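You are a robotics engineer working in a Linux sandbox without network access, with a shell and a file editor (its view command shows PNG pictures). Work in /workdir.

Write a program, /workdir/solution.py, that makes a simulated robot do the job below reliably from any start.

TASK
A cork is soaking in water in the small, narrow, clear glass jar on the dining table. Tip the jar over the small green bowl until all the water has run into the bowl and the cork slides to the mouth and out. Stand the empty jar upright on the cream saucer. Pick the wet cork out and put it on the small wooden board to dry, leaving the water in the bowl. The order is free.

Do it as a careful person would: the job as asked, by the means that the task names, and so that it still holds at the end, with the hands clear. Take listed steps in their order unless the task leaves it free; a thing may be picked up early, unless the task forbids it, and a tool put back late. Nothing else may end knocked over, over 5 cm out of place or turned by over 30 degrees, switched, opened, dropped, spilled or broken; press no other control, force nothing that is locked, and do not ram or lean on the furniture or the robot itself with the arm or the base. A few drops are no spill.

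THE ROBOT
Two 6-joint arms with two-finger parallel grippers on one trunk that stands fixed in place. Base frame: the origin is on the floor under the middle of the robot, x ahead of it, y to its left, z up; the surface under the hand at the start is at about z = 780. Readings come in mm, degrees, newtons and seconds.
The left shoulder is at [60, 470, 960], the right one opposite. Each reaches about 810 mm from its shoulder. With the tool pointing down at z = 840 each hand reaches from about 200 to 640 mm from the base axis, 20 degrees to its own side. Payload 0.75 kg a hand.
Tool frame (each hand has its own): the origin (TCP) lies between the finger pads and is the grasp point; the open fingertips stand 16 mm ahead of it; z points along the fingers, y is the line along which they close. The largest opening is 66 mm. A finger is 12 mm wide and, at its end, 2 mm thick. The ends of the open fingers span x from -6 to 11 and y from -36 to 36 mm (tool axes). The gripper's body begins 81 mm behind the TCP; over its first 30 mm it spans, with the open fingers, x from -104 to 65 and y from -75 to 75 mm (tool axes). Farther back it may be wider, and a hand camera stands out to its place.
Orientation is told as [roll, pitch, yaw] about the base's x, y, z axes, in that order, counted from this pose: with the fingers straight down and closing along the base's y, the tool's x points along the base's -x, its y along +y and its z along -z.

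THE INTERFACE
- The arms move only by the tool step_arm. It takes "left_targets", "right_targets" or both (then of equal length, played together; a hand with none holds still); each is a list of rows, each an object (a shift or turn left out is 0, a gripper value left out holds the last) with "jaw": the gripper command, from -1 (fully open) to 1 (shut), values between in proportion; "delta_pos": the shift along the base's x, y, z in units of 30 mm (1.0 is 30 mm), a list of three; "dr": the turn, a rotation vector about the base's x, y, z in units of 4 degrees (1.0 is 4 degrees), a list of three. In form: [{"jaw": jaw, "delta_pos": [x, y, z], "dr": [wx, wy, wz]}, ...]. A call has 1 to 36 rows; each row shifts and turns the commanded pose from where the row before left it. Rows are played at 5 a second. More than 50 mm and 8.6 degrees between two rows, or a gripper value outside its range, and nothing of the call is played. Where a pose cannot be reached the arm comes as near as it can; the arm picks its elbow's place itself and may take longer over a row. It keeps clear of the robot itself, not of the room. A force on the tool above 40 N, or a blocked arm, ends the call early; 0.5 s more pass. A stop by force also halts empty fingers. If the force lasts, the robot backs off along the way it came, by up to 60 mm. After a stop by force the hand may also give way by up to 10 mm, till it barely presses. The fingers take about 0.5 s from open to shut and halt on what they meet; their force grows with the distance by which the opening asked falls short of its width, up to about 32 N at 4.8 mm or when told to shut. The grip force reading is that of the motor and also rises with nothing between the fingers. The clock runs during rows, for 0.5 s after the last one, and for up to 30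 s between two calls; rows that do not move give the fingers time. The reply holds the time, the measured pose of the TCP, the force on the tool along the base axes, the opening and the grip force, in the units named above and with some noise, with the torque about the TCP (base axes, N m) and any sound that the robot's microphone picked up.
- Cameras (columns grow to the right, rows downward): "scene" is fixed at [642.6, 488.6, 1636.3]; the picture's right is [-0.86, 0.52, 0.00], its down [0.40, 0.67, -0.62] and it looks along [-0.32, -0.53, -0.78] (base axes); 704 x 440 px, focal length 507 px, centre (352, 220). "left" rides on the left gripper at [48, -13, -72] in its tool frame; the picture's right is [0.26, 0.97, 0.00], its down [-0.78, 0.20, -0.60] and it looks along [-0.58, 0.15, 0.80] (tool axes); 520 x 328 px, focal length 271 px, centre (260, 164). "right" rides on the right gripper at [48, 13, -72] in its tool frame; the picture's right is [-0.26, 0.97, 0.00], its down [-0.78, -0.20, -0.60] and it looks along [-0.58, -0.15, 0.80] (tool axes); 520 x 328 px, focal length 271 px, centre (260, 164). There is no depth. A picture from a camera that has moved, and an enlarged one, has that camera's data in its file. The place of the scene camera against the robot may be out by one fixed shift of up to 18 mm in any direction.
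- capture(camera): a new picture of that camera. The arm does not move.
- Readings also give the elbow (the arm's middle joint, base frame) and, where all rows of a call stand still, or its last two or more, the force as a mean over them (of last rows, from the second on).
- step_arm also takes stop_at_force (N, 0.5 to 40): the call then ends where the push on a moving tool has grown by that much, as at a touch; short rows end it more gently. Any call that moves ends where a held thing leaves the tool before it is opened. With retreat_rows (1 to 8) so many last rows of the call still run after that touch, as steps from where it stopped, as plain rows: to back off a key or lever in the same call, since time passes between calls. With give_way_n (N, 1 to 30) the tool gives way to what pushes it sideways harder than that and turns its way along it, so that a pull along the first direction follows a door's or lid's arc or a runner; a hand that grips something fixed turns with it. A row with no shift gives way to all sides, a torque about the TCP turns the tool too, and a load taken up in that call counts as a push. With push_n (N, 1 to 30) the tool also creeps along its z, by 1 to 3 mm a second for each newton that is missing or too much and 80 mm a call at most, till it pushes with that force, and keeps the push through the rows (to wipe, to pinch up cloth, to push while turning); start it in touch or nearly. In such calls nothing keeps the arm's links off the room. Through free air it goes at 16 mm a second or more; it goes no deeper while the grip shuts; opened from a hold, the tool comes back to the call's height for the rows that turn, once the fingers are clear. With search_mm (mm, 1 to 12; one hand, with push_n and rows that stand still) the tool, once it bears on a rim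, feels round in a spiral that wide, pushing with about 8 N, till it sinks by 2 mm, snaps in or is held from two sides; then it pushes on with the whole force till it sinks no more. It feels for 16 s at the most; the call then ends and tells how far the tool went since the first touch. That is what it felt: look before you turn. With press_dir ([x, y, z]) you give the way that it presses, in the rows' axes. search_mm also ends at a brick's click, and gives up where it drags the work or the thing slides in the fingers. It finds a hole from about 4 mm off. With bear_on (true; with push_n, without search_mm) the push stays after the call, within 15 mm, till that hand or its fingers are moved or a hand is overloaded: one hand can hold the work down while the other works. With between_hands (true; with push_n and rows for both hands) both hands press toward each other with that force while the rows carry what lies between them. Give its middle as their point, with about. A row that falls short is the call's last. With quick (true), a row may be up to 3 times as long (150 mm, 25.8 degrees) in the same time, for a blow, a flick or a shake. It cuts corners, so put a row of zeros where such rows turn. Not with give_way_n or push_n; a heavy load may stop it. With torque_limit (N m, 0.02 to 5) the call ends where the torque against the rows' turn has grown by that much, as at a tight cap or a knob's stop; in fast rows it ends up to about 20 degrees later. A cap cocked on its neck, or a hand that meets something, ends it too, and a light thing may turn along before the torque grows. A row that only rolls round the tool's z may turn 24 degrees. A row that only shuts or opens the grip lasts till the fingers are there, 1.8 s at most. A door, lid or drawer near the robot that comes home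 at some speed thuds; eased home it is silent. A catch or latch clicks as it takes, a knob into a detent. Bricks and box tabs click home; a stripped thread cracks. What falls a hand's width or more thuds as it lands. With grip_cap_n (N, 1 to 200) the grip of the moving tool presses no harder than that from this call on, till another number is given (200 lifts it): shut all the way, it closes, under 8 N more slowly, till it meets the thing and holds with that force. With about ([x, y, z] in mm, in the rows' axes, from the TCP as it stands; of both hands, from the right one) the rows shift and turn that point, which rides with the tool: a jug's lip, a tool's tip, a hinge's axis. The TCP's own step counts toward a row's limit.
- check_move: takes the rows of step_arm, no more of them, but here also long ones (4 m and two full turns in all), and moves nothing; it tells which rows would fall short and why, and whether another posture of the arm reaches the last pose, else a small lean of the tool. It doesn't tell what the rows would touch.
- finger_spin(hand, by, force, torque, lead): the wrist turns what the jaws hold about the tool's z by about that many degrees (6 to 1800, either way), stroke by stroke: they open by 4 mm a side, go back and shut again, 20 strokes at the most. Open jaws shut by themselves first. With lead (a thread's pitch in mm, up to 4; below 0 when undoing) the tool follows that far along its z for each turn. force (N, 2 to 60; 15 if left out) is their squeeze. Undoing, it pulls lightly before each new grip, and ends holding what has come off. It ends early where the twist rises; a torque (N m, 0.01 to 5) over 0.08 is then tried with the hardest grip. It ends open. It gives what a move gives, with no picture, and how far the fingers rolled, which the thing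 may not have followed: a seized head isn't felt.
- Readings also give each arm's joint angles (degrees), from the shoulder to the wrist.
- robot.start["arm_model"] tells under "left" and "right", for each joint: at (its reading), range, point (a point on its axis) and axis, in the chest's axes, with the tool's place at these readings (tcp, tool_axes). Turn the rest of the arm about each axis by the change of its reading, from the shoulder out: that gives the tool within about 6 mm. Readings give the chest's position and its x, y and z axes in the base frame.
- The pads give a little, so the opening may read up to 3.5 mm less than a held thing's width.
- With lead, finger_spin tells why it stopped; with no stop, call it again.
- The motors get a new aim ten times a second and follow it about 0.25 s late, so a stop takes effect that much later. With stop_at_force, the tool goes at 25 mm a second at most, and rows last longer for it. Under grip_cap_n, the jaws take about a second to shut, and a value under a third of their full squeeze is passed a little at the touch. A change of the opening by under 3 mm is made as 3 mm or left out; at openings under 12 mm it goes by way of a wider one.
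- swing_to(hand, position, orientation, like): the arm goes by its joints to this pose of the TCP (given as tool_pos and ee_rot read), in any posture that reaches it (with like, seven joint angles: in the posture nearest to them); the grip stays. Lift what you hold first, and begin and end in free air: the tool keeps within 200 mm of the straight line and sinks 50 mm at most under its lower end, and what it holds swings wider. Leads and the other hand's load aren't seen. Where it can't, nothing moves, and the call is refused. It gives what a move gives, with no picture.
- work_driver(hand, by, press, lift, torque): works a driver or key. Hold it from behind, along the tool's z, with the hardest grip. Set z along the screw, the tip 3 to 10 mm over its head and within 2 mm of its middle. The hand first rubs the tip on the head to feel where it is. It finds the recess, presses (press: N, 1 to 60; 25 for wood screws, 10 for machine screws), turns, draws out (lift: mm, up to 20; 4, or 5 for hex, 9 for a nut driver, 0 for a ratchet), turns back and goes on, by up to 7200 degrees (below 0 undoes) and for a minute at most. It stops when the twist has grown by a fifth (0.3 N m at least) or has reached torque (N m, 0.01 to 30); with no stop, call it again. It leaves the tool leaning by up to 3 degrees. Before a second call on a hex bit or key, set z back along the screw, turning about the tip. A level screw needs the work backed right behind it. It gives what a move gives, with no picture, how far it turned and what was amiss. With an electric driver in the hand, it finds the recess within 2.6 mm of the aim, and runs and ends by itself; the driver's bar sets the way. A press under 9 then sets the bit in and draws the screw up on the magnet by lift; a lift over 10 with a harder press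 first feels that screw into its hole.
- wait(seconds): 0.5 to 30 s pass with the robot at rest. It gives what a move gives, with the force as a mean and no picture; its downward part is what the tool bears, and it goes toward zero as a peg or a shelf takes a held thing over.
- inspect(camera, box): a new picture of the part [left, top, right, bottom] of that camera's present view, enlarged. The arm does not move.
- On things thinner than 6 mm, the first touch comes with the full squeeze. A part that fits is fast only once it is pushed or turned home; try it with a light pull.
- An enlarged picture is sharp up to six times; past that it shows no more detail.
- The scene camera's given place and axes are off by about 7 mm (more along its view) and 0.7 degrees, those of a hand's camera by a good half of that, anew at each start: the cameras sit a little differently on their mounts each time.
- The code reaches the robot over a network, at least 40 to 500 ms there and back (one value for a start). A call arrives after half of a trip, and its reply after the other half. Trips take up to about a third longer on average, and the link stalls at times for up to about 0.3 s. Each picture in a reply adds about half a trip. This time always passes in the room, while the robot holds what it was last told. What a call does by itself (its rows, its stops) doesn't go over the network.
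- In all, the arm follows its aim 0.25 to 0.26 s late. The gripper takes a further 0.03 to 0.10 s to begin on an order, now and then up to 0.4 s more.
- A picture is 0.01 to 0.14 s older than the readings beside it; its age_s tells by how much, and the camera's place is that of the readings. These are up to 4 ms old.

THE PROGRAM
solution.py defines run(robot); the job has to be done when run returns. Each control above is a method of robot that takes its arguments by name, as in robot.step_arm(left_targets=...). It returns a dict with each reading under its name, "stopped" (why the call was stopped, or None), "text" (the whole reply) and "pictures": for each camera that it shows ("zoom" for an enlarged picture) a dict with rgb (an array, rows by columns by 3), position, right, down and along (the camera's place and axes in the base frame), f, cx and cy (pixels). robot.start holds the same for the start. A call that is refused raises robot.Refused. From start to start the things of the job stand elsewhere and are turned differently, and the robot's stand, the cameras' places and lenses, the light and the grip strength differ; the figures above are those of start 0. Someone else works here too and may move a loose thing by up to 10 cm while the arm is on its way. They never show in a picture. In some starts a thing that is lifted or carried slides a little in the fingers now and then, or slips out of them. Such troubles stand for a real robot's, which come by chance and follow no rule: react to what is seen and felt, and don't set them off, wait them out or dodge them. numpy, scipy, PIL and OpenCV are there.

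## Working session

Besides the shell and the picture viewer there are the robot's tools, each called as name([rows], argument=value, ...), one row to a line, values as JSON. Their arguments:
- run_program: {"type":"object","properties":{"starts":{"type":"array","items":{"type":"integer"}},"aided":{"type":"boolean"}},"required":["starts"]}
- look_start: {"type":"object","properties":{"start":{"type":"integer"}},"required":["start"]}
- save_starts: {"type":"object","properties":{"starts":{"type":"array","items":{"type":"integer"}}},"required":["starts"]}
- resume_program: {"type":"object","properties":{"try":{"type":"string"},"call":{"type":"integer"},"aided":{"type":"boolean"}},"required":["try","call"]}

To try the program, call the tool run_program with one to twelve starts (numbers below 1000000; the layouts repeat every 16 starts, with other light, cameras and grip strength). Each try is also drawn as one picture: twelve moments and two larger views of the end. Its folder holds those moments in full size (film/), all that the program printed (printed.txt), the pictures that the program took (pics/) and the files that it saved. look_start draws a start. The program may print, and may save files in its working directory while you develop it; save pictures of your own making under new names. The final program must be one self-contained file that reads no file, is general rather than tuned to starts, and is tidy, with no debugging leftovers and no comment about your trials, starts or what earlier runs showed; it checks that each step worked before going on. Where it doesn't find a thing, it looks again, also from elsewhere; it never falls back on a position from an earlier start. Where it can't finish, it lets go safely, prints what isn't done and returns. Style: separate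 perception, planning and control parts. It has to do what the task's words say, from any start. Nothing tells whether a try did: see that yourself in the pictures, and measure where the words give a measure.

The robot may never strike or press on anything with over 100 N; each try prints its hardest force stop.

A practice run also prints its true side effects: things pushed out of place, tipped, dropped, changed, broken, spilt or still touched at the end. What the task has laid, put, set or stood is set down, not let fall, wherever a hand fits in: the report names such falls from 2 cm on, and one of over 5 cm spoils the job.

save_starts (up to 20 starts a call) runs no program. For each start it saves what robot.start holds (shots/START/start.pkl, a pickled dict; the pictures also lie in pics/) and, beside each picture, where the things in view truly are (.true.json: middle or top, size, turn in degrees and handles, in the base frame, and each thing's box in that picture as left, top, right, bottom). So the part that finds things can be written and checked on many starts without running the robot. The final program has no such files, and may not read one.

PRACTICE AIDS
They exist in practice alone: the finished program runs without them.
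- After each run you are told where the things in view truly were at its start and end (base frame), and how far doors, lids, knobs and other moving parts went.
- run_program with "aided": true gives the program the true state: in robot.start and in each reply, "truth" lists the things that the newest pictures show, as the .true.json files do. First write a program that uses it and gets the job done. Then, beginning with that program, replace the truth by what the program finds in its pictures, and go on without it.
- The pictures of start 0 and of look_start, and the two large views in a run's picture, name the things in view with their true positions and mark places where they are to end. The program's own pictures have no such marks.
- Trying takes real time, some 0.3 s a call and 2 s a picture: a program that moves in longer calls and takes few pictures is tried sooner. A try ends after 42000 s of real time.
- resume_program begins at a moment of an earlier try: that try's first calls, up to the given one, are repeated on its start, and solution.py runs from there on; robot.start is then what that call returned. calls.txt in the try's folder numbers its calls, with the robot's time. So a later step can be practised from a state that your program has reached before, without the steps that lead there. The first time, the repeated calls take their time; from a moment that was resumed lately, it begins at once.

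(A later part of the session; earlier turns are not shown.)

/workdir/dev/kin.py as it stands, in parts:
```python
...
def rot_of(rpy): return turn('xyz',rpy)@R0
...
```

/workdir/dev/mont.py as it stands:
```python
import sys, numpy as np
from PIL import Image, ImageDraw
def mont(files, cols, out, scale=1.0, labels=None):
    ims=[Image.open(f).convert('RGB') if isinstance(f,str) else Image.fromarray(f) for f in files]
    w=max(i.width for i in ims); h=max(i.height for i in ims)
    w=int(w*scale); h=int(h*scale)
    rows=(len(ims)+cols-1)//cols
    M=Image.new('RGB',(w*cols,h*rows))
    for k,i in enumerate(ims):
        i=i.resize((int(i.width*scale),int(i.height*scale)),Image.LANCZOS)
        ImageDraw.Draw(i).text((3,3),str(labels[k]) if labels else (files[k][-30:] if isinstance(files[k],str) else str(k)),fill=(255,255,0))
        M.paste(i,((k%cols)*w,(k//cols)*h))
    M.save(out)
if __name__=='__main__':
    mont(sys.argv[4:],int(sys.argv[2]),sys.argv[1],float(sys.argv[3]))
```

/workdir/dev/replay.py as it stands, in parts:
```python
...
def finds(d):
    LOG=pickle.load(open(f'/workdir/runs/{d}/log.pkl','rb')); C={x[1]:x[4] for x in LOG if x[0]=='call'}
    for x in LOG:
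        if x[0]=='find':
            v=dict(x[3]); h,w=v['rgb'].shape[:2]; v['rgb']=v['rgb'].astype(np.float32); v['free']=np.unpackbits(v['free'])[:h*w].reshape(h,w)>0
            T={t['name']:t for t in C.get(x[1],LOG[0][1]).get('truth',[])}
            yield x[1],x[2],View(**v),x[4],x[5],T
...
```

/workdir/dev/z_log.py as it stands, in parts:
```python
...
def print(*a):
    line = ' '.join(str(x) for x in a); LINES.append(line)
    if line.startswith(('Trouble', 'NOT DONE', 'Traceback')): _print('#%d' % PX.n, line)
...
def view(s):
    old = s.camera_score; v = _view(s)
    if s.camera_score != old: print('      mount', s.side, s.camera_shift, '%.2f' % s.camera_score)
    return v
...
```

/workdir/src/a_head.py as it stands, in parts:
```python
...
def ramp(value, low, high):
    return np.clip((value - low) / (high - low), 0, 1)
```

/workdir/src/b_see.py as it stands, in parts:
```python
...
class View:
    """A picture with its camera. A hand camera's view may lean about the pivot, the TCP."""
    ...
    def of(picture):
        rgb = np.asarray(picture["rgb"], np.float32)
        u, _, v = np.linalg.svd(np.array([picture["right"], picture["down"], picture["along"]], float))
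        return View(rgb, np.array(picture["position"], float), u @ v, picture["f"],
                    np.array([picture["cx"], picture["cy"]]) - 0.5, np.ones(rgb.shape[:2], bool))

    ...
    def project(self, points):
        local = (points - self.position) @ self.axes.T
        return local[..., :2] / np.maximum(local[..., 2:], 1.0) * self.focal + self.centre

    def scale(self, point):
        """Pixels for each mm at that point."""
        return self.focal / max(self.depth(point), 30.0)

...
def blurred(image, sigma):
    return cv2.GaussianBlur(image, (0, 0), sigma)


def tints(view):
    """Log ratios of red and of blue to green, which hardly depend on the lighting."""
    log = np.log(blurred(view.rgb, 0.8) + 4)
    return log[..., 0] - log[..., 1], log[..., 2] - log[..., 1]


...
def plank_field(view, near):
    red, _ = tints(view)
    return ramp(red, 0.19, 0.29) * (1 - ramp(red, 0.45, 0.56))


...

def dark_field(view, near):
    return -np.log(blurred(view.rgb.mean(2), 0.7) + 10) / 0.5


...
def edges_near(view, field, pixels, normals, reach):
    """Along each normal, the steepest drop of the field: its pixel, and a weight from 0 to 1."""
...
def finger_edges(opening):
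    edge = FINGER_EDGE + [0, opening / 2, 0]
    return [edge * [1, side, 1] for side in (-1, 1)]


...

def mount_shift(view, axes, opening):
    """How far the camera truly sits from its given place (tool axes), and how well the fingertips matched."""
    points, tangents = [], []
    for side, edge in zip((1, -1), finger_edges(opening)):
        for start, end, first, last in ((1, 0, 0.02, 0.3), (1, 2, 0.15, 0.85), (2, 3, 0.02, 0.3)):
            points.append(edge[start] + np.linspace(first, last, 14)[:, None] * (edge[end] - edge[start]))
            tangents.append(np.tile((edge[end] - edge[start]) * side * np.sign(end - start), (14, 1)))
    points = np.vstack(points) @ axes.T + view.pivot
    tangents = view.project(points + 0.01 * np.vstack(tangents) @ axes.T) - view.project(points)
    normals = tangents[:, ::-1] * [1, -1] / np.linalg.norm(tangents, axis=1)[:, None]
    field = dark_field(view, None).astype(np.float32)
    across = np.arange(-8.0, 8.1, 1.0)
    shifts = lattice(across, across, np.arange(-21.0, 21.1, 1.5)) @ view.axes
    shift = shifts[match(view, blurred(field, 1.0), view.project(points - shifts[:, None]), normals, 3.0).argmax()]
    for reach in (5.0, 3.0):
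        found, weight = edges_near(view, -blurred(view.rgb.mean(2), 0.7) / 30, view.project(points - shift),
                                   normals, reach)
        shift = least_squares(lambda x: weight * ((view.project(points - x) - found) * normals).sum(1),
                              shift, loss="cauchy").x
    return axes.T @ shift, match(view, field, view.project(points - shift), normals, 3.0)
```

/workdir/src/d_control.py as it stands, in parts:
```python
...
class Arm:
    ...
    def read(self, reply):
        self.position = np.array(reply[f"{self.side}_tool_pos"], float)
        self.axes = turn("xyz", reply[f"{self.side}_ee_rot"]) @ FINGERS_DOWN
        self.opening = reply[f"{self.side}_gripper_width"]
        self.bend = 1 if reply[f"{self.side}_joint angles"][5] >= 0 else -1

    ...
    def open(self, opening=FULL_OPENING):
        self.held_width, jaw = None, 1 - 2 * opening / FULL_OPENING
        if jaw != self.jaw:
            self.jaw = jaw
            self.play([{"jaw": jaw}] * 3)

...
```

View /workdir/dev/m0.png

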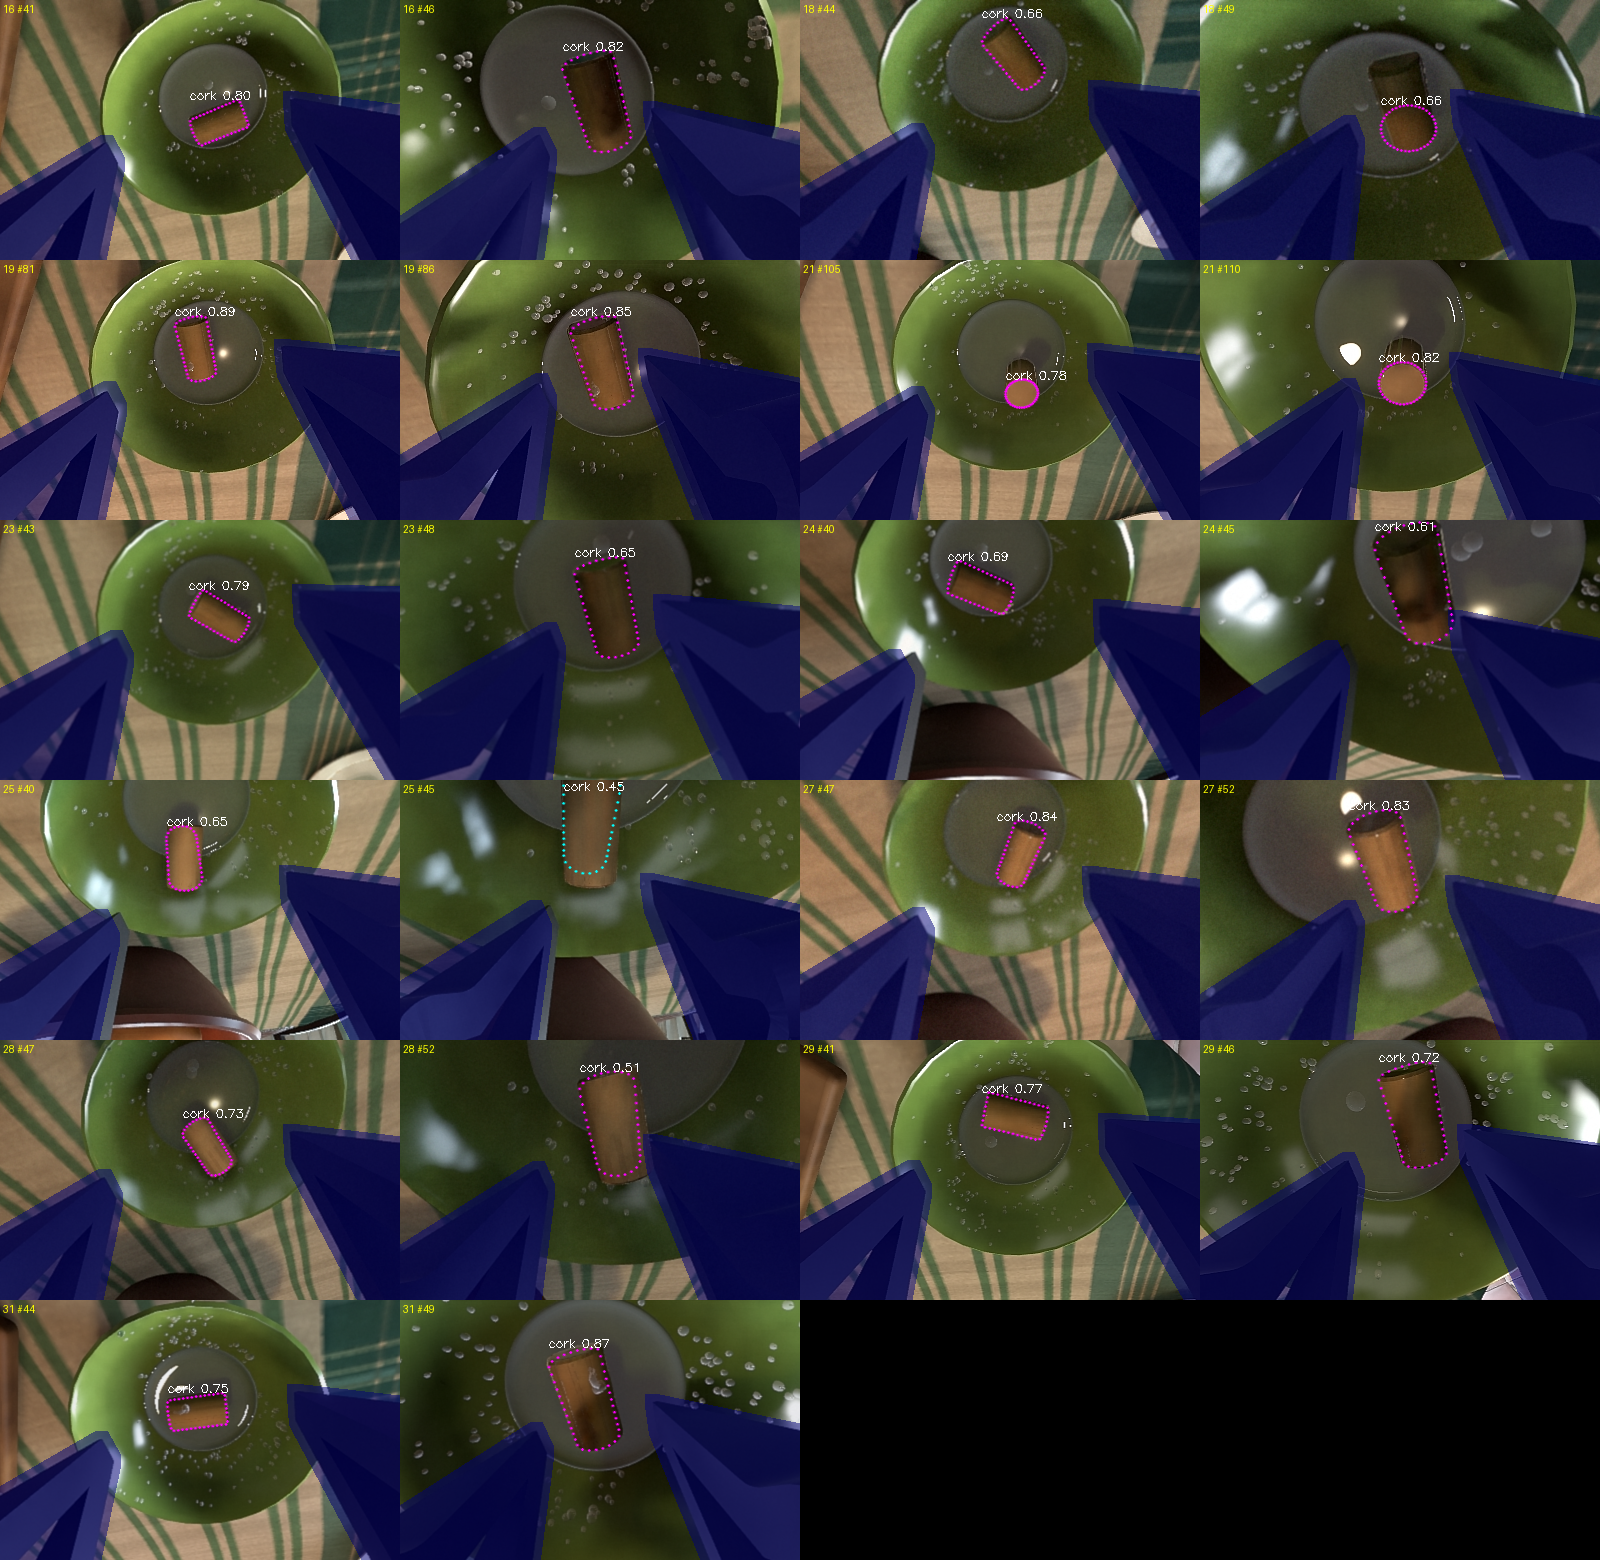

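```bash
cd /workdir/dev; grep -n "" ../runs/005_start28/printed.txt | grep -A24 "#52   find" | cut -c1-190; echo; grep -B12 -A8 "force" ../runs/005_start19/printed.txt | grep -v "stops so far" | cut -c1-200 | head -36; echo; grep -B8 -A3 "force" ../runs/005_start23/printed.txt | grep -v "stops so far" | cut -c1-200 | head -30
```

```text
88:#52   find cork 0.51 b0 [ 542.8 -105.1  780.9] yaw 55 lean [-0.  0.] moved [-0.5  5.3  0. ] 0.30s
89:#53 r t=93.2 n=1 [ 539.  -107.4  833.3] err [ 1.   0.3 -2.7] dq [-0.1  0.4 -0.2  0.2 -0.2 -0.9] way +-+--+ F [22.9, 15.5, -3.4] w 40.0
90:      true bowl [ 517. -121.  812.] tilt 1 yaw 66.0
91:      true cork [ 540. -112.  804.] tilt 116 yaw -98.0
92:#54 r t=94.8 n=3 [ 539.  -107.4  805.2] err [0.7 1.3 8. ] dq [ 0.1 -0.9  0.2 -0.1 -0.  -0.2] way +++--+ F [4.8, 2.6, 8.3] w 40.0
93:      true bowl [ 519. -123.  812.] tilt 1 yaw 70.0
94:#55 r t=96.0 n=1 [ 539.  -107.4  801.2] err [-0.4  1.8  9.1] dq [ 0.2 -1.2  0.6 -0.  -0.2 -0.3] way +++--+ F [3.3, 2.7, 9.2] w 40.0
95:      true bowl [ 523. -127.  812.] tilt 1 yaw 78.0
96:      true cork [ 543. -113.  804.] tilt 115 yaw -90.0
97:#56 r t=97.1 n=1 [ 539.  -107.4  797.2] err [ 1.2  2.7 10.4] dq [ 0.2 -1.2  0.5 -0.2 -0.5  0.1] way -+---+ F [-10.8, -6.7, 6.6] w 39.8
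98:      true bowl [ 528. -129.  812.] tilt 1 yaw 84.0
99:      true cork [ 547. -113.  803.] tilt 114 yaw -83.0
100:#57 r t=98.3 n=1 [ 539.  -107.4  793.2] err [1.1 2.5 8.1] dq [ 0.2 -0.9  0.3 -0.3 -0.5  0.1] way -+-+-+ F [-5.0, -3.7, 7.6] w 40.0
101:#58 r t=99.5 n=1 [ 539.  -107.4  791.2] err [1.9 3.2 9.8] dq [ 0.2 -1.1  0.3 -0.3 -0.6  0.2] way -+-++- F [4.3, 4.8, 7.5] w 39.8
102:      true bowl [ 527. -127.  811.] tilt 0 yaw 85.0
103:      true cork [ 543. -117.  802.] tilt 109 yaw -87.0
104:#59 jaw 19.5 14.1 [542.4, -106.6, 799.6]
105:      true cork [ 542. -114.  907.] tilt 109 yaw -86.0
106:#60 r t=104.0 n=7 [ 542.4 -106.6  906. ] err [ 1.   0.7 -1. ] dq [ 0.1  0.3 -0.3 -0.4 -0.1  0.6] way ---++- F [0.2, 0.8, -7.9] w 19.5
107:      true cork [ 451. -379.  944.] tilt 112 yaw -94.0
108:#61 r t=108.2 n=11 [ 449.2 -372.4  931. ] err [ 0.4 -2.8 10. ] dq [-0.5 -1.  -0.7  0.2  1.3 -0.8] way --+++- F [14.8, 4.3, -2.6] w 19.5
109:#62   find board 0.55 b0 [ 459.4 -348.9  782.3] yaw 7 lean [ 1.5 -0.4] moved [-10.1  -6.2   1.3] 0.18s
110:      true cork [ 442. -376.  913.] tilt 111 yaw -93.0
111:#63 r t=110.2 n=2 [ 443.7 -372.   912.3] err [-2.9  1.4 -1.5] dq [ 0.3 -0.1  0.3 -0.2  0.2  0.1] way ++++-+ F [2.5, -1.0, 5.8] w 19.5
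112:#64   find board 0.65 b0 [ 474.  -348.3  774.1] yaw 6 lean [-1.7 -1.8] moved [14.6  0.5 -8.1] 0.19s

      true cork [ 467. -240.  832.] tilt 89 yaw -45.0
#102 r t=182.6 n=9 [ 470.8 -238.5  835.9] err [-2.4 -0.7  0.8] dq [ 0.  -0.6  0.9  0.1 -0.5  0.1] way +++--- F [2.8, 1.0, 5.4] w 20.7
      true cork [ 468. -239.  828.] tilt 89 yaw -45.0
#103 r t=183.9 n=1 [ 470.8 -238.5  831.9] err [-1.5 -0.5  1. ] dq [ 0.1 -0.4  0.5 -0.1 -0.1  0.1] way ++---- F [-12.3, -6.6, 2.8] w 20.7
      true cork [ 469. -239.  826.] tilt 88 yaw -45.0
#104 r t=185.2 n=1 [ 470.8 -238.5  827.9] err [-0.4  0.2  2.8] dq [ 0.  -0.5  0.3  0.  -0.1  0. ] way ++-+-- F [-4.0, -1.7, 5.6] w 20.7
      true cork [ 469. -238.  823.] tilt 88 yaw -45.0
#105 r t=186.5 n=1 [ 470.8 -238.5  823.9] err [0.3 0.6 3.2] dq [ 0.  -0.5  0.1  0.  -0.1 -0.1] way ++-+-- F [-1.7, -0.2, 6.0] w 20.7
      true cork [ 470. -238.  819.] tilt 88 yaw -45.0
#106 r t=187.8 n=1 [ 470.8 -238.5  819.9] err [0.4 1.  3.4] dq [ 0.1 -0.4 -0.   0.   0.1 -0. ] way ++-+-- F [-2.8, -2.0, 5.1] w 20.7
      true cork [ 467. -239.  813.] tilt 89 yaw -45.0
#107 r t=189.1 n=1 [ 470.8 -238.5  815.9] err [-1.8 -0.4  1.3] dq [ 0.1 -0.4  0.5  0.  -0.1  0.1] way ++++-- F [3.4, 1.6, 5.3] w 20.7
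#109 jaw 20.7 13.9 [469.2, -238.8, 817.2]
#109 r t=192.2 n=1 [ 470.8 -238.5  811.9] err [-1.6 -0.3  5.3] dq [ 0.  -0.9  0.4  0.   0.4  0. ] way ++-+-- F [9.2, 5.8, 2.8] w 20.7
#110 jaw 39.8 0.2 [467.9, -237.5, 817.7]
#111 r t=195.9 n=5 [ 468.2 -237.8  877.7] err [ 6.7  3.4 -3.3] dq [ 0.5  1.1 -1.2 -1.4 -0.7  0.7] way +--++- F [0.0, 0.0, -9.8] w 39.8

      true cork [ 469. -297.  829.] tilt 86 yaw 4.0
#93 r t=120.8 n=9 [ 472.  -289.6  828. ] err [-3.9  0.9  1.4] dq [ 0.3 -0.7  1.   0.1 -0.4  0.2] way ++++-+ F [4.5, 0.0, 6.6] w 19.2
      true cork [ 469. -297.  825.] tilt 86 yaw 4.0
#94 r t=121.8 n=1 [ 472.  -289.6  824. ] err [-3.3  1.1  1. ] dq [ 0.2 -0.5  0.6  0.2 -0.1  0.2] way -+-+-- F [-8.5, -3.8, 2.6] w 19.2
      true cork [ 470. -296.  822.] tilt 86 yaw 4.0
#95 r t=122.9 n=1 [ 472.  -289.6  820. ] err [-2.2  1.6  2.2] dq [ 0.2 -0.5  0.5  0.2 -0.1  0.1] way -+---- F [-7.0, -3.2, 4.0] w 19.2
      true cork [ 472. -296.  819.] tilt 86 yaw 4.0
#96 r t=123.8 n=1 [ 472.  -289.6  816. ] err [-0.8  2.   3.3] dq [ 0.2 -0.6  0.2  0.2 -0.1  0.1] way -+---- F [-1.5, 0.1, 5.6] w 19.2
      true cork [ 473. -296.  817.] tilt 86 yaw 4.0
#98 jaw 19.2 13.5 [472.5, -287.4, 817.4]
```

```bash
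cd /workdir/dev; python - <<'E'
from common import *
for d in sorted(glob.glob('/workdir/runs/005_*')):
    L=pickle.load(open(d+'/log.pkl','rb'))
    for x in L:
        if x[0]=='call' and x[4]['stopped'] and 'held thing' not in x[4]['stopped']:
            side='left' if 'left_targets' in x[3] else 'right'
            print(d[-7:],x[1],x[4]['stopped'][:150],[np.round(np.array(r.get('delta_pos',[0]*3))*30,1).tolist() for r in x[3].get(side+'_targets',[])][:4],x[4][side+'_tool_pos'],x[4][side+'_wrist_force'])
E
```

```text
start19 108 stopped in row 2 (right hand): the force on the tool passed its limit at 40 N (the readings are from after the stop); the commanded pose is now the me [[3.9, 2.3, -0.8], [0, 0, 0]] [469.3, -238.7, 817.2] [10.5, 6.6, 2.1]
start23 97 stopped in row 2 (right hand): the force on the tool passed its limit at 40 N (the readings are from after the stop); the commanded pose is now the me [[-0.0, 0.0, -4.0], [0, 0, 0]] [472.4, -287.5, 817.2] [-3.5, -2.2, -0.1]
```

```bash
cd /workdir/dev; cat > t_mount.py <<'E'
from common import *
from PIL import Image
def pics(d,side):
    for f in sorted(glob.glob(f'/workdir/runs/{d}/pics/*_{side}.png')):
        j=json.load(open(f[:-3]+'json')); j['rgb']=np.array(Image.open(f).convert('RGB')); yield f,j
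def views(d,side):
    L=pickle.load(open(f'/workdir/runs/{d}/log.pkl','rb')); st=L[0][1]; w=66; W=[]
    for x in L:
        if x[0]=='call':
            w=x[4].get(side+'_gripper_width',w)
            if x[2]=='capture' and x[3]['camera']==side: W.append(w)
    v0=View.of(st['pictures'][side]); A0=gt.rot_of(st[side+'_ee_rot'])
    for (f,j),w in zip(pics(d,side),[66]+W):
        v=View.of(j); M=v.axes.T@v0.axes; axes=M@A0; v.pivot=v.position+M@(st[side+'_tool_pos']-v0.position)
        yield f,v,axes,w
if __name__=='__main__':
    ims=[]
    for d in sys.argv[2:]:
        out=[]
        for f,v,axes,w in views(d,sys.argv[1]):
            if w>64 and len(out)<7:
                sh,sc=mount_shift(v,axes,w); out.append('%s %.2f'%(sh,sc))
                if len(out) in (2,3):
                    im=np.clip((v.rgb/255)**.6*255,0,255).astype(np.uint8); im=cv2.resize(im,None,fx=2,fy=2,interpolation=cv2.INTER_CUBIC)
                    for e in finger_edges(w):
                        P=np.vstack([np.linspace(e[i],e[i+1],12) for i in range(3)])@axes.T+v.pivot
                        for p in (v.project(P-axes@sh)+.5)*2-.5: cv2.circle(im,tuple(p.round().astype(int)),1,(255,0,255),-1)
                    ims.append(im[120:480,180:900])
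        print(d,' | '.join(out))
    mont(ims[:8],2,'m0.png')
E
head -c 600 ../runs/005_start24/pics/000_right.json; echo; python t_mount.py right 005_start{24,27,16,18,19,21,23,25,28,29,31}
```

```text
{"position": [213.9, -110.3, 1158.3], "right": [0.2578, 0.9661, -0.0123], "down": [0.7791, -0.2003, 0.594], "along": [0.5715, -0.1626, -0.8044], "f": 270.9, "cx": 260.0, "cy": 164.0, "age_s": 0.04}
005_start24 [-2.3 -0.4  7.2] 0.58 | [-2.4 -0.3  7.5] 0.65 | [-2.3 -0.3  7.2] 0.69 | [-2.3 -0.3  7.2] 0.69 | [ 0.8 -6.1  4.4] 0.47 | [-1.8 -0.5 11.4] 0.48 | [ 2.1 -2.7 -2.6] 0.67
005_start27 [ 5.8 -0.5 -8.4] 0.69 | [ 5.8 -0.5 -8.3] 0.83 | [ 5.9 -0.6 -8.6] 0.89 | [ 5.9 -0.6 -8.6] 0.89 | [ 5.7 -0.5 -8. ] 0.95 | [ 5.7 -0.5 -7.8] 1.00 | [ 5.7 -0.5 -7.8] 1.00
005_start16 [-0.5  2.2 10. ] 0.65 | [ 5.4 -0.2 -2.5] 0.88 | [ 4.5  0.3 -0.2] 0.91 | [ 4.5  0.3 -0.1] 0.90 | [ 4.6  0.2 -0.4] 0.78 | [ 0.1  1.9 14.3] 0.67 | [ 0.1  1.9 14.3] 0.66
005_start18 [ 3.6 -1.8 -6.4] 0.65 | [ 3.6 -1.8 -6. ] 0.92 | [ 3.6 -1.8 -6.3] 0.91 | [ 3.6 -1.7 -6.3] 0.92 | [-2.9 -2.5 12.1] 0.65 | [ 3.6 -2.1 -6.1] 0.84 | [ 3.7 -2.1 -6.3] 0.85
005_start19 [-1.6  3.9  2.7] 0.64 | [ 3.5  1.7 -9. ] 0.95 | [ 3.   1.9 -6.9] 0.90 | [ 3.   1.9 -6.9] 0.91 | [ 3.2  2.  -6.8] 0.83 | [ 2.4  0.8 -5.1] 0.74 | [ 2.4  0.8 -5. ] 0.71
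005_start21 [ 4.3 -1.8 -6.2] 0.82 | [ 4.4 -1.7 -6.6] 0.93 | [ 4.3 -1.7 -6.3] 0.96 | [ 4.3 -1.7 -6.3] 0.96 | [ 4.3 -1.7 -6.3] 0.96 | [ 4.4 -1.8 -6.7] 0.94 | [ 4.5 -1.8 -6.8] 0.94
005_start23 [-6.3 -2.5  2.9] 0.55 | [-2.1 -5.  -7.2] 1.00 | [-2.1 -5.  -7.3] 0.93 | [-2.1 -5.  -7.3] 0.94 | [-5.  -8.   0.1] 0.56 | [-3.9 -4.1 -1. ] 0.80 | [-4.7 -5.1  1. ] 0.70
005_start25 [  8.   -0.8 -11.5] 0.89 | [ 3.3  1.4 -0.8] 0.64 | [ 3.3  1.4 -0.8] 0.62 | [ 3.3  1.4 -0.8] 0.62 | [ 3.   1.2 -0.9] 0.73 | [ 3.2  1.3 -0.4] 0.60 | [ 3.2  1.4 -0.8] 0.63
005_start28 [ 1.7  0.7 -0.8] 0.77 | [ 1.8  0.7 -1. ] 0.96 | [ 1.7  0.7 -0.8] 0.98 | [ 1.7  0.7 -0.8] 0.98 | [ 1.7  0.8 -0.8] 0.83 | [ 1.7  0.8 -0.8] 0.96 | [ 1.7  0.8 -0.8] 0.96
005_start29 [-0.  -4.6  0. ] 0.83 | [-0.  -4.5 -0.5] 0.99 | [-0.  -4.5 -0.4] 0.96 | [-0.  -4.5 -0.4] 0.96 | [ 0.2 -4.4 -0.2] 0.80 | [-1.  -5.7  2.4] 0.71 | [-1.  -5.7  2.4] 0.71
005_start31 [-4.   2.5 12.4] 0.59 | [0.8 0.2 2.7] 0.93 | [0.8 0.3 2.5] 0.98 | [0.8 0.3 2.5] 0.97 | [-1.7 -2.6  8.2] 0.59 | [0.8 0.3 2.7] 0.98 | [0.8 0.3 2.7] 0.98
```

View /workdir/dev/m0.png

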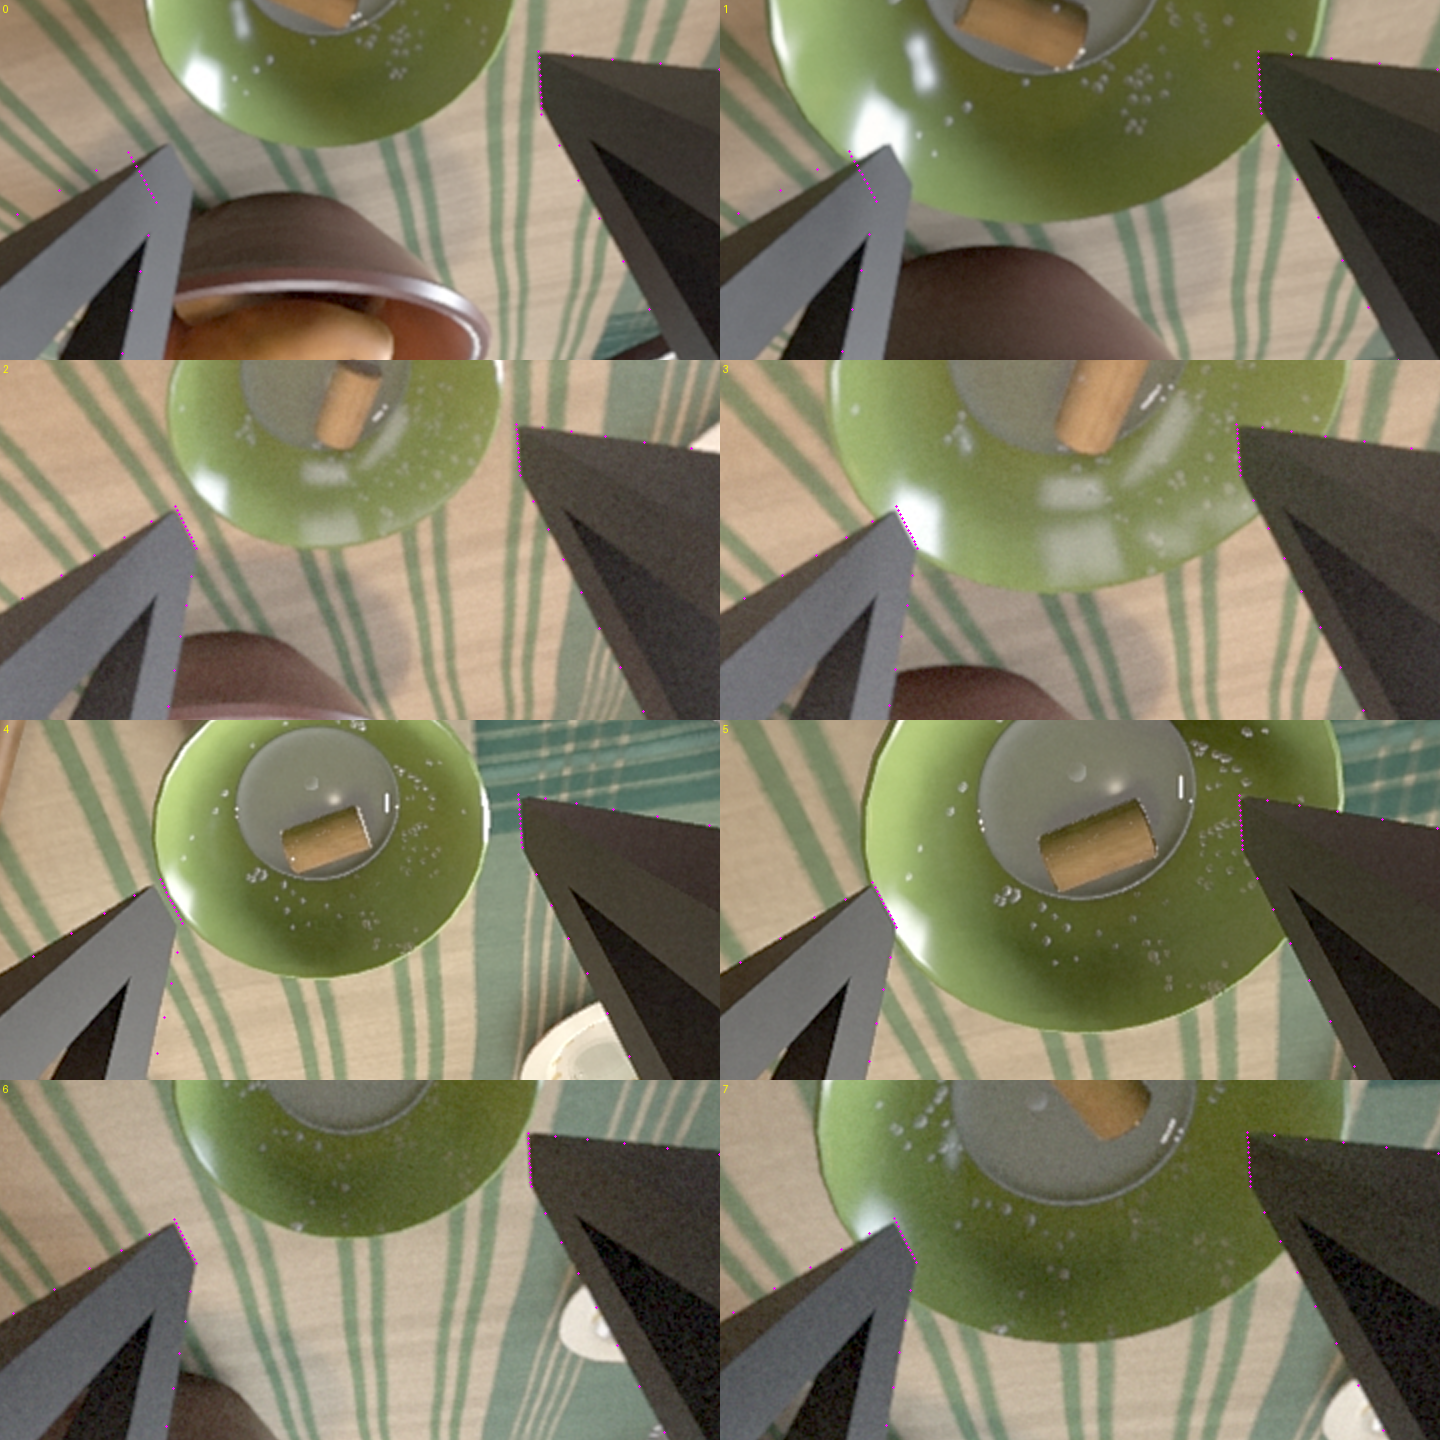

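```bash
cd /workdir; python - <<'E'
s=open('src/b_see.py').read()
s=s.replace('''def dark_field(view, near):
    return -np.log(blurred(view.rgb.mean(2), 0.7) + 10) / 0.5
''','''def finger_field(view):
    """The fingers are darker or greyer than what lies behind them."""
    red, blue = tints(view)
    return np.clip(blue - red / 2, -0.35, 0.0) / 0.25 - np.log(blurred(view.rgb.mean(2), 0.7) + 40) / 0.5
''')
s=s.replace('def mount_shift(view, axes, opening):','def mount_shift(view, field, axes, opening):')
s=s.replace("    field = dark_field(view, None).astype(np.float32)\n","")
s=s.replace('''edges_near(view, -blurred(view.rgb.mean(2), 0.7) / 30, view.project(points - shift),
                                   normals, reach)''','''edges_near(view, field, view.project(points - shift), normals, reach)''')
s=s.replace("across = np.arange(-8.0, 8.1, 1.0)","across = np.arange(-10.0, 10.1, 1.0)")
open('src/b_see.py','w').write(s)
s=open('dev/t_mount.py').read()
s=s.replace("        out=[]\n","        out=[]; FF=[]\n").replace("sh,sc=mount_shift(v,axes,w)","FF.append(finger_field(v)); sh,sc=mount_shift(v,np.mean(FF,0),axes,w)")
open('dev/t_mount.py','w').write(s)
E
cd dev; python t_mount.py left 005_start{24,27,16,18,19,21,23,25,28,29,31,30} | cut -c1-130;  python t_mount.py right 005_start{24,25,16,19,18,27,21,23,28,29,31}; grep "mount left" ../runs/005_start*/printed.txt | tr -s ' ' | cut -c18- | tr '\n' ';'
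```

```text
005_start24 [ 9.   4.  -7.6] 0.99 | [ 8.9  4.1 -7.4] 1.00 | [ 8.9  4.1 -7.4] 1.00 | [ 8.9  4.1 -7.5] 1.00 | [ 8.9  4.1 -7.5] 1.00
005_start27 [ 4.1  2.  -2.9] 1.00 | [ 4.1  2.  -2.9] 1.00 | [ 4.1  2.  -2.9] 1.00 | [ 4.1  2.  -2.9] 1.00 | [ 4.1  2.  -3. ] 1.00
005_start16 [  6.1  -3.4 -11.7] 0.94 | [  5.9  -3.4 -11.6] 0.97 | [  5.9  -3.4 -11.5] 0.96 | [  5.9  -3.4 -11.5] 0.95 | [  5.7  -3
005_start18 [10.  -1.4 -7.3] 0.88 | [ 9.8 -1.3 -7. ] 1.00 | [ 9.8 -1.4 -6.9] 0.99 | [ 9.8 -1.4 -7. ] 0.96 | [ 9.7 -1.3 -6.8] 0.97
005_start19 [ 9.5 -4.9 -5.8] 0.62 | [ 8.9 -4.4 -3.8] 0.92 | [ 8.9 -4.4 -3.8] 0.94 | [ 8.9 -4.4 -3.8] 0.99 | [ 8.9 -4.4 -3.8] 0.99 
005_start21 [-5.1  6.2  6.3] 0.94 | [-5.2  6.1  6.4] 0.89 | [-5.3  6.1  6.5] 0.92 | [-5.4  6.1  6.5] 0.92 | [-5.3  6.1  6.5] 0.91 
005_start23 [ 3.7  0.8 -5.5] 0.99 | [ 3.7  0.8 -5.5] 1.00 | [ 3.7  0.7 -5.5] 0.99 | [ 3.6  0.7 -5.4] 0.98 | [ 3.5  0.8 -5.2] 0.96
005_start25 [ 1.3  0.9 -1.3] 1.00 | [ 1.2  0.8 -1. ] 1.00 | [ 1.1  0.8 -0.8] 1.00 | [ 1.1  0.8 -0.6] 1.00 | [ 1.1  0.8 -0.7] 1.00
005_start28 [  9.5  -7.2 -12.8] 0.96 | [  9.4  -7.2 -12.5] 1.00 | [  9.3  -7.1 -12.4] 1.00 | [  9.3  -7.1 -12.4] 1.00 | [  9.2  -7
005_start29 [-1.3  5.  -2.2] 0.95 | [-1.3  4.9 -2.3] 0.97 | [-1.3  4.9 -2.3] 0.95 | [-1.4  4.9 -2.3] 0.96 | [-1.4  4.9 -2.3] 0.94
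005_start31 [0.3 0.2 2.3] 0.80 | [0.1 0.3 2.7] 0.93 | [0.1 0.2 2.7] 0.96 | [0.1 0.2 2.7] 0.96 | [-0.1  0.3  3.3] 0.96
005_start30 [-2.4 -2.8 -2.7] 0.87 | [-2.6 -2.7 -2. ] 0.93 | [-2.6 -2.7 -1.9] 0.97 | [-2.6 -2.7 -1.9] 0.98 | [-2.6 -2.7 -1.9] 0.96 
005_start24 [ 2.1 -2.8 -2.2] 0.98 | [ 2.  -2.8 -2.1] 0.93 | [ 2.1 -2.8 -2.3] 0.93 | [ 2.2 -2.8 -2.3] 0.91 | [ 2.1 -2.8 -2.2] 0.92 | [ 2.1 -2.8 -2.2] 0.91 | [ 2.  -2.8 -2.1] 0.90
005_start25 [  8.   -0.8 -10.6] 1.00 | [  8.   -0.8 -10.8] 1.00 | [  8.2  -0.9 -11.2] 0.98 | [  8.2  -0.9 -11.2] 0.94 | [  8.3  -0.9 -11.3] 0.92 | [  8.2  -0.9 -11.2] 0.92 | [  8.3  -0.9 -11.4] 0.91
005_start16 [4.4 0.2 0.5] 0.89 | [4.5 0.2 0.1] 0.91 | [4.5 0.2 0.1] 0.92 | [4.4 0.2 0.1] 0.90 | [4.5 0.2 0.2] 0.90 | [4.4 0.2 0.2] 0.93 | [4.5 0.2 0.2] 0.94
005_start19 [ 2.9  2.  -6.5] 0.85 | [ 3.1  2.  -6.4] 0.91 | [ 3.1  2.  -6.4] 0.89 | [ 3.1  1.9 -6.5] 0.87 | [ 3.2  2.  -6.4] 0.84 | [ 3.1  1.9 -6.5] 0.86 | [ 3.1  1.9 -6.5] 0.86
005_start18 [ 3.7 -1.8 -5.8] 0.92 | [ 3.6 -1.8 -5.6] 0.97 | [ 3.6 -1.8 -5.7] 0.97 | [ 3.6 -1.8 -5.8] 0.96 | [ 3.5 -1.9 -5.6] 0.97 | [ 3.5 -1.9 -5.6] 0.99 | [ 3.5 -1.9 -5.5] 1.00
005_start27 [ 5.6 -0.6 -7.3] 1.00 | [ 5.7 -0.5 -7.5] 1.00 | [ 5.7 -0.5 -7.6] 1.00 | [ 5.7 -0.5 -7.6] 1.00 | [ 5.7 -0.5 -7.6] 1.00 | [ 5.4 -0.6 -6.7] 1.00 | [ 5.4 -0.6 -6.7] 1.00
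005_start21 [ 4.4 -1.7 -5.8] 0.96 | [ 4.3 -1.7 -5.8] 0.94 | [ 4.2 -1.6 -5.8] 0.91 | [ 4.3 -1.6 -5.8] 0.90 | [ 4.3 -1.6 -5.8] 0.90 | [ 4.2 -1.6 -5.8] 0.92 | [ 4.2 -1.6 -5.8] 0.94
005_start23 [-2.2 -4.9 -6.8] 0.92 | [-2.2 -4.9 -6.8] 0.91 | [-2.2 -4.9 -6.8] 0.90 | [-2.2 -4.9 -6.7] 0.89 | [-2.3 -5.  -6.5] 0.91 | [-2.3 -5.  -6.5] 0.92 | [-2.3 -5.  -6.5] 0.93
005_start28 [ 1.6  0.7 -0.1] 1.00 | [ 1.7  0.7 -0.3] 1.00 | [ 1.7  0.7 -0.4] 1.00 | [ 1.7  0.7 -0.3] 1.00 | [ 1.7  0.7 -0.3] 1.00 | [1.4 0.6 0.3] 1.00 | [1.4 0.6 0.2] 1.00
005_start29 [-0.2 -4.5  0.4] 1.00 | [-0.  -4.5  0.2] 0.95 | [ 0.  -4.4  0.2] 0.93 | [ 0.1 -4.4  0.2] 0.90 | [ 0.  -4.5  0.2] 0.90 | [ 0.  -4.5  0.2] 0.92 | [ 0.  -4.5  0.2] 0.94
005_start31 [0.7 0.2 3.1] 0.92 | [0.9 0.2 2.9] 0.96 | [0.8 0.2 2.9] 0.95 | [0.8 0.3 2.8] 0.94 | [0.8 0.3 2.9] 0.94 | [0.8 0.3 2.9] 0.96 | [0.8 0.2 2.9] 0.97
16/printed.txt: mount left [ 6. -3.5 -12.4] 0.89;16/printed.txt: mount left [ 5.9 -3.4 -12.1] 0.99;18/printed.txt: mount left [10.1 -1.5 -7.9] 0.92;18/printed.txt: mount left [ 9.9 -1.3 -7.8] 0.94;19/printed.txt: mount left [ 9. -4.3 -4.4] 0.79;19/printed.txt: mount left [ 9.2 -4.5 -4.4] 1.00;21/printed.txt: mount left [-5.4 6.2 6. ] 0.90;21/printed.txt: mount left [-5.2 6.1 5.8] 0.95;23/printed.txt: mount left [ 3.7 0.7 -5.9] 0.98;24/printed.txt: mount left [ 9.1 4.1 -8.1] 1.00;25/printed.txt: mount left [ 1.2 0.8 -1.1] 0.98;27/printed.txt: mount left [ 4.1 2. -3.3] 1.00;28/printed.txt: mount left [ 9.5 -7.2 -13.1] 0.98;29/printed.txt: mount left [-1.4 5. -2.4] 0.99;30/printed.txt: mount left [-2.6 -2.7 -2.2] 0.78;30/printed.txt: mount left [-2.5 -2.7 -2.5] 0.98;31/printed.txt: mount left [0.3 0.3 1.9] 0.85;31/printed.txt: mount left [0.2 0.3 2.1] 0.96;
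```

save_starts(starts=[100,101,102,103,104,105,106,107,108,109,110,111,112,113,114,115,116,117,118,119])

```text
shots/100: start.pkl, pics/000_scene.true.json, pics/000_right.true.json, pics/000_left.true.json
shots/101: start.pkl, pics/000_scene.true.json, pics/000_right.true.json, pics/000_left.true.json
shots/102: start.pkl, pics/000_scene.true.json, pics/000_right.true.json, pics/000_left.true.json
shots/103: start.pkl, pics/000_scene.true.json, pics/000_right.true.json, pics/000_left.true.json
shots/104: start.pkl, pics/000_scene.true.json, pics/000_right.true.json, pics/000_left.true.json
shots/105: start.pkl, pics/000_scene.true.json, pics/000_right.true.json, pics/000_left.true.json
shots/106: start.pkl, pics/000_scene.true.json, pics/000_right.true.json, pics/000_left.true.json
shots/107: start.pkl, pics/000_scene.true.json, pics/000_right.true.json, pics/000_left.true.json
shots/108: start.pkl, pics/000_scene.true.json, pics/000_right.true.json, pics/000_left.true.json
shots/109: start.pkl, pics/000_scene.true.json, pics/000_right.true.json, pics/000_left.true.json
shots/110: start.pkl, pics/000_scene.true.json, pics/000_right.true.json, pics/000_left.true.json
shots/111: start.pkl, pics/000_scene.true.json, pics/000_right.true.json, pics/000_left.true.json
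shots/112: start.pkl, pics/000_scene.true.json, pics/000_right.true.json, pics/000_left.true.json
shots/113: start.pkl, pics/000_scene.true.json, pics/000_right.true.json, pics/000_left.true.json
shots/114: start.pkl, pics/000_scene.true.json, pics/000_right.true.json, pics/000_left.true.json
shots/115: start.pkl, pics/000_scene.true.json, pics/000_right.true.json, pics/000_left.true.json
shots/116: start.pkl, pics/000_scene.true.json, pics/000_right.true.json, pics/000_left.true.json
shots/117: start.pkl, pics/000_scene.true.json, pics/000_right.true.json, pics/000_left.true.json
shots/118: start.pkl, pics/000_scene.true.json, pics/000_right.true.json, pics/000_left.true.json
shots/119: start.pkl, pics/000_scene.true.json, pics/000_right.true.json, pics/000_left.true.json
```

save_starts(starts=[120,121,122,123,124,125,126,127,128,129,130,131,132,133,134,135,136,137,138,139])

```text
shots/120: start.pkl, pics/000_scene.true.json, pics/000_right.true.json, pics/000_left.true.json
shots/121: start.pkl, pics/000_scene.true.json, pics/000_right.true.json, pics/000_left.true.json
shots/122: start.pkl, pics/000_scene.true.json, pics/000_right.true.json, pics/000_left.true.json
shots/123: start.pkl, pics/000_scene.true.json, pics/000_right.true.json, pics/000_left.true.json
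shots/124: start.pkl, pics/000_scene.true.json, pics/000_right.true.json, pics/000_left.true.json
shots/125: start.pkl, pics/000_scene.true.json, pics/000_right.true.json, pics/000_left.true.json
shots/126: start.pkl, pics/000_scene.true.json, pics/000_right.true.json, pics/000_left.true.json
shots/127: start.pkl, pics/000_scene.true.json, pics/000_right.true.json, pics/000_left.true.json
shots/128: start.pkl, pics/000_scene.true.json, pics/000_right.true.json, pics/000_left.true.json
shots/129: start.pkl, pics/000_scene.true.json, pics/000_right.true.json, pics/000_left.true.json
shots/130: start.pkl, pics/000_scene.true.json, pics/000_right.true.json, pics/000_left.true.json
shots/131: start.pkl, pics/000_scene.true.json, pics/000_right.true.json, pics/000_left.true.json
shots/132: start.pkl, pics/000_scene.true.json, pics/000_right.true.json, pics/000_left.true.json
shots/133: start.pkl, pics/000_scene.true.json, pics/000_right.true.json, pics/000_left.true.json
shots/134: start.pkl, pics/000_scene.true.json, pics/000_right.true.json, pics/000_left.true.json
shots/135: start.pkl, pics/000_scene.true.json, pics/000_right.true.json, pics/000_left.true.json
shots/136: start.pkl, pics/000_scene.true.json, pics/000_right.true.json, pics/000_left.true.json
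shots/137: start.pkl, pics/000_scene.true.json, pics/000_right.true.json, pics/000_left.true.json
shots/138: start.pkl, pics/000_scene.true.json, pics/000_right.true.json, pics/000_left.true.json
shots/139: start.pkl, pics/000_scene.true.json, pics/000_right.true.json, pics/000_left.true.json
```

```bash
cd /workdir/dev; python - <<'E'
from replay import *
ims=[];lab=[]
def g(x,a,b): return np.repeat((ramp(x,a,b)*255).astype(np.uint8)[...,None],3,2)
for d,k in [('19',-1),('24',0),('23',-1),('27',-1),('16',-1)]:
    F=[f for f in finds('005_start'+d) if f[1]=='BOARD' and f[2].pivot is not None]; v=F[k][2]
    red,blue=tints(v); r=int(22*v.scale(F[k][3][0]))
    op=cv2.morphologyEx(np.where(v.free,red,1).astype(np.float32),cv2.MORPH_OPEN,cv2.getStructuringElement(cv2.MORPH_ELLIPSE,(2*r+1,2*r+1)))
    ims+=[v.rgb.astype(np.uint8),g(red,0,.6),g(op,0,.6),g(plank_field(v,None),0,1)]
mont(ims,4,'m0.png',.7)
E
```

```text
(no output)
```

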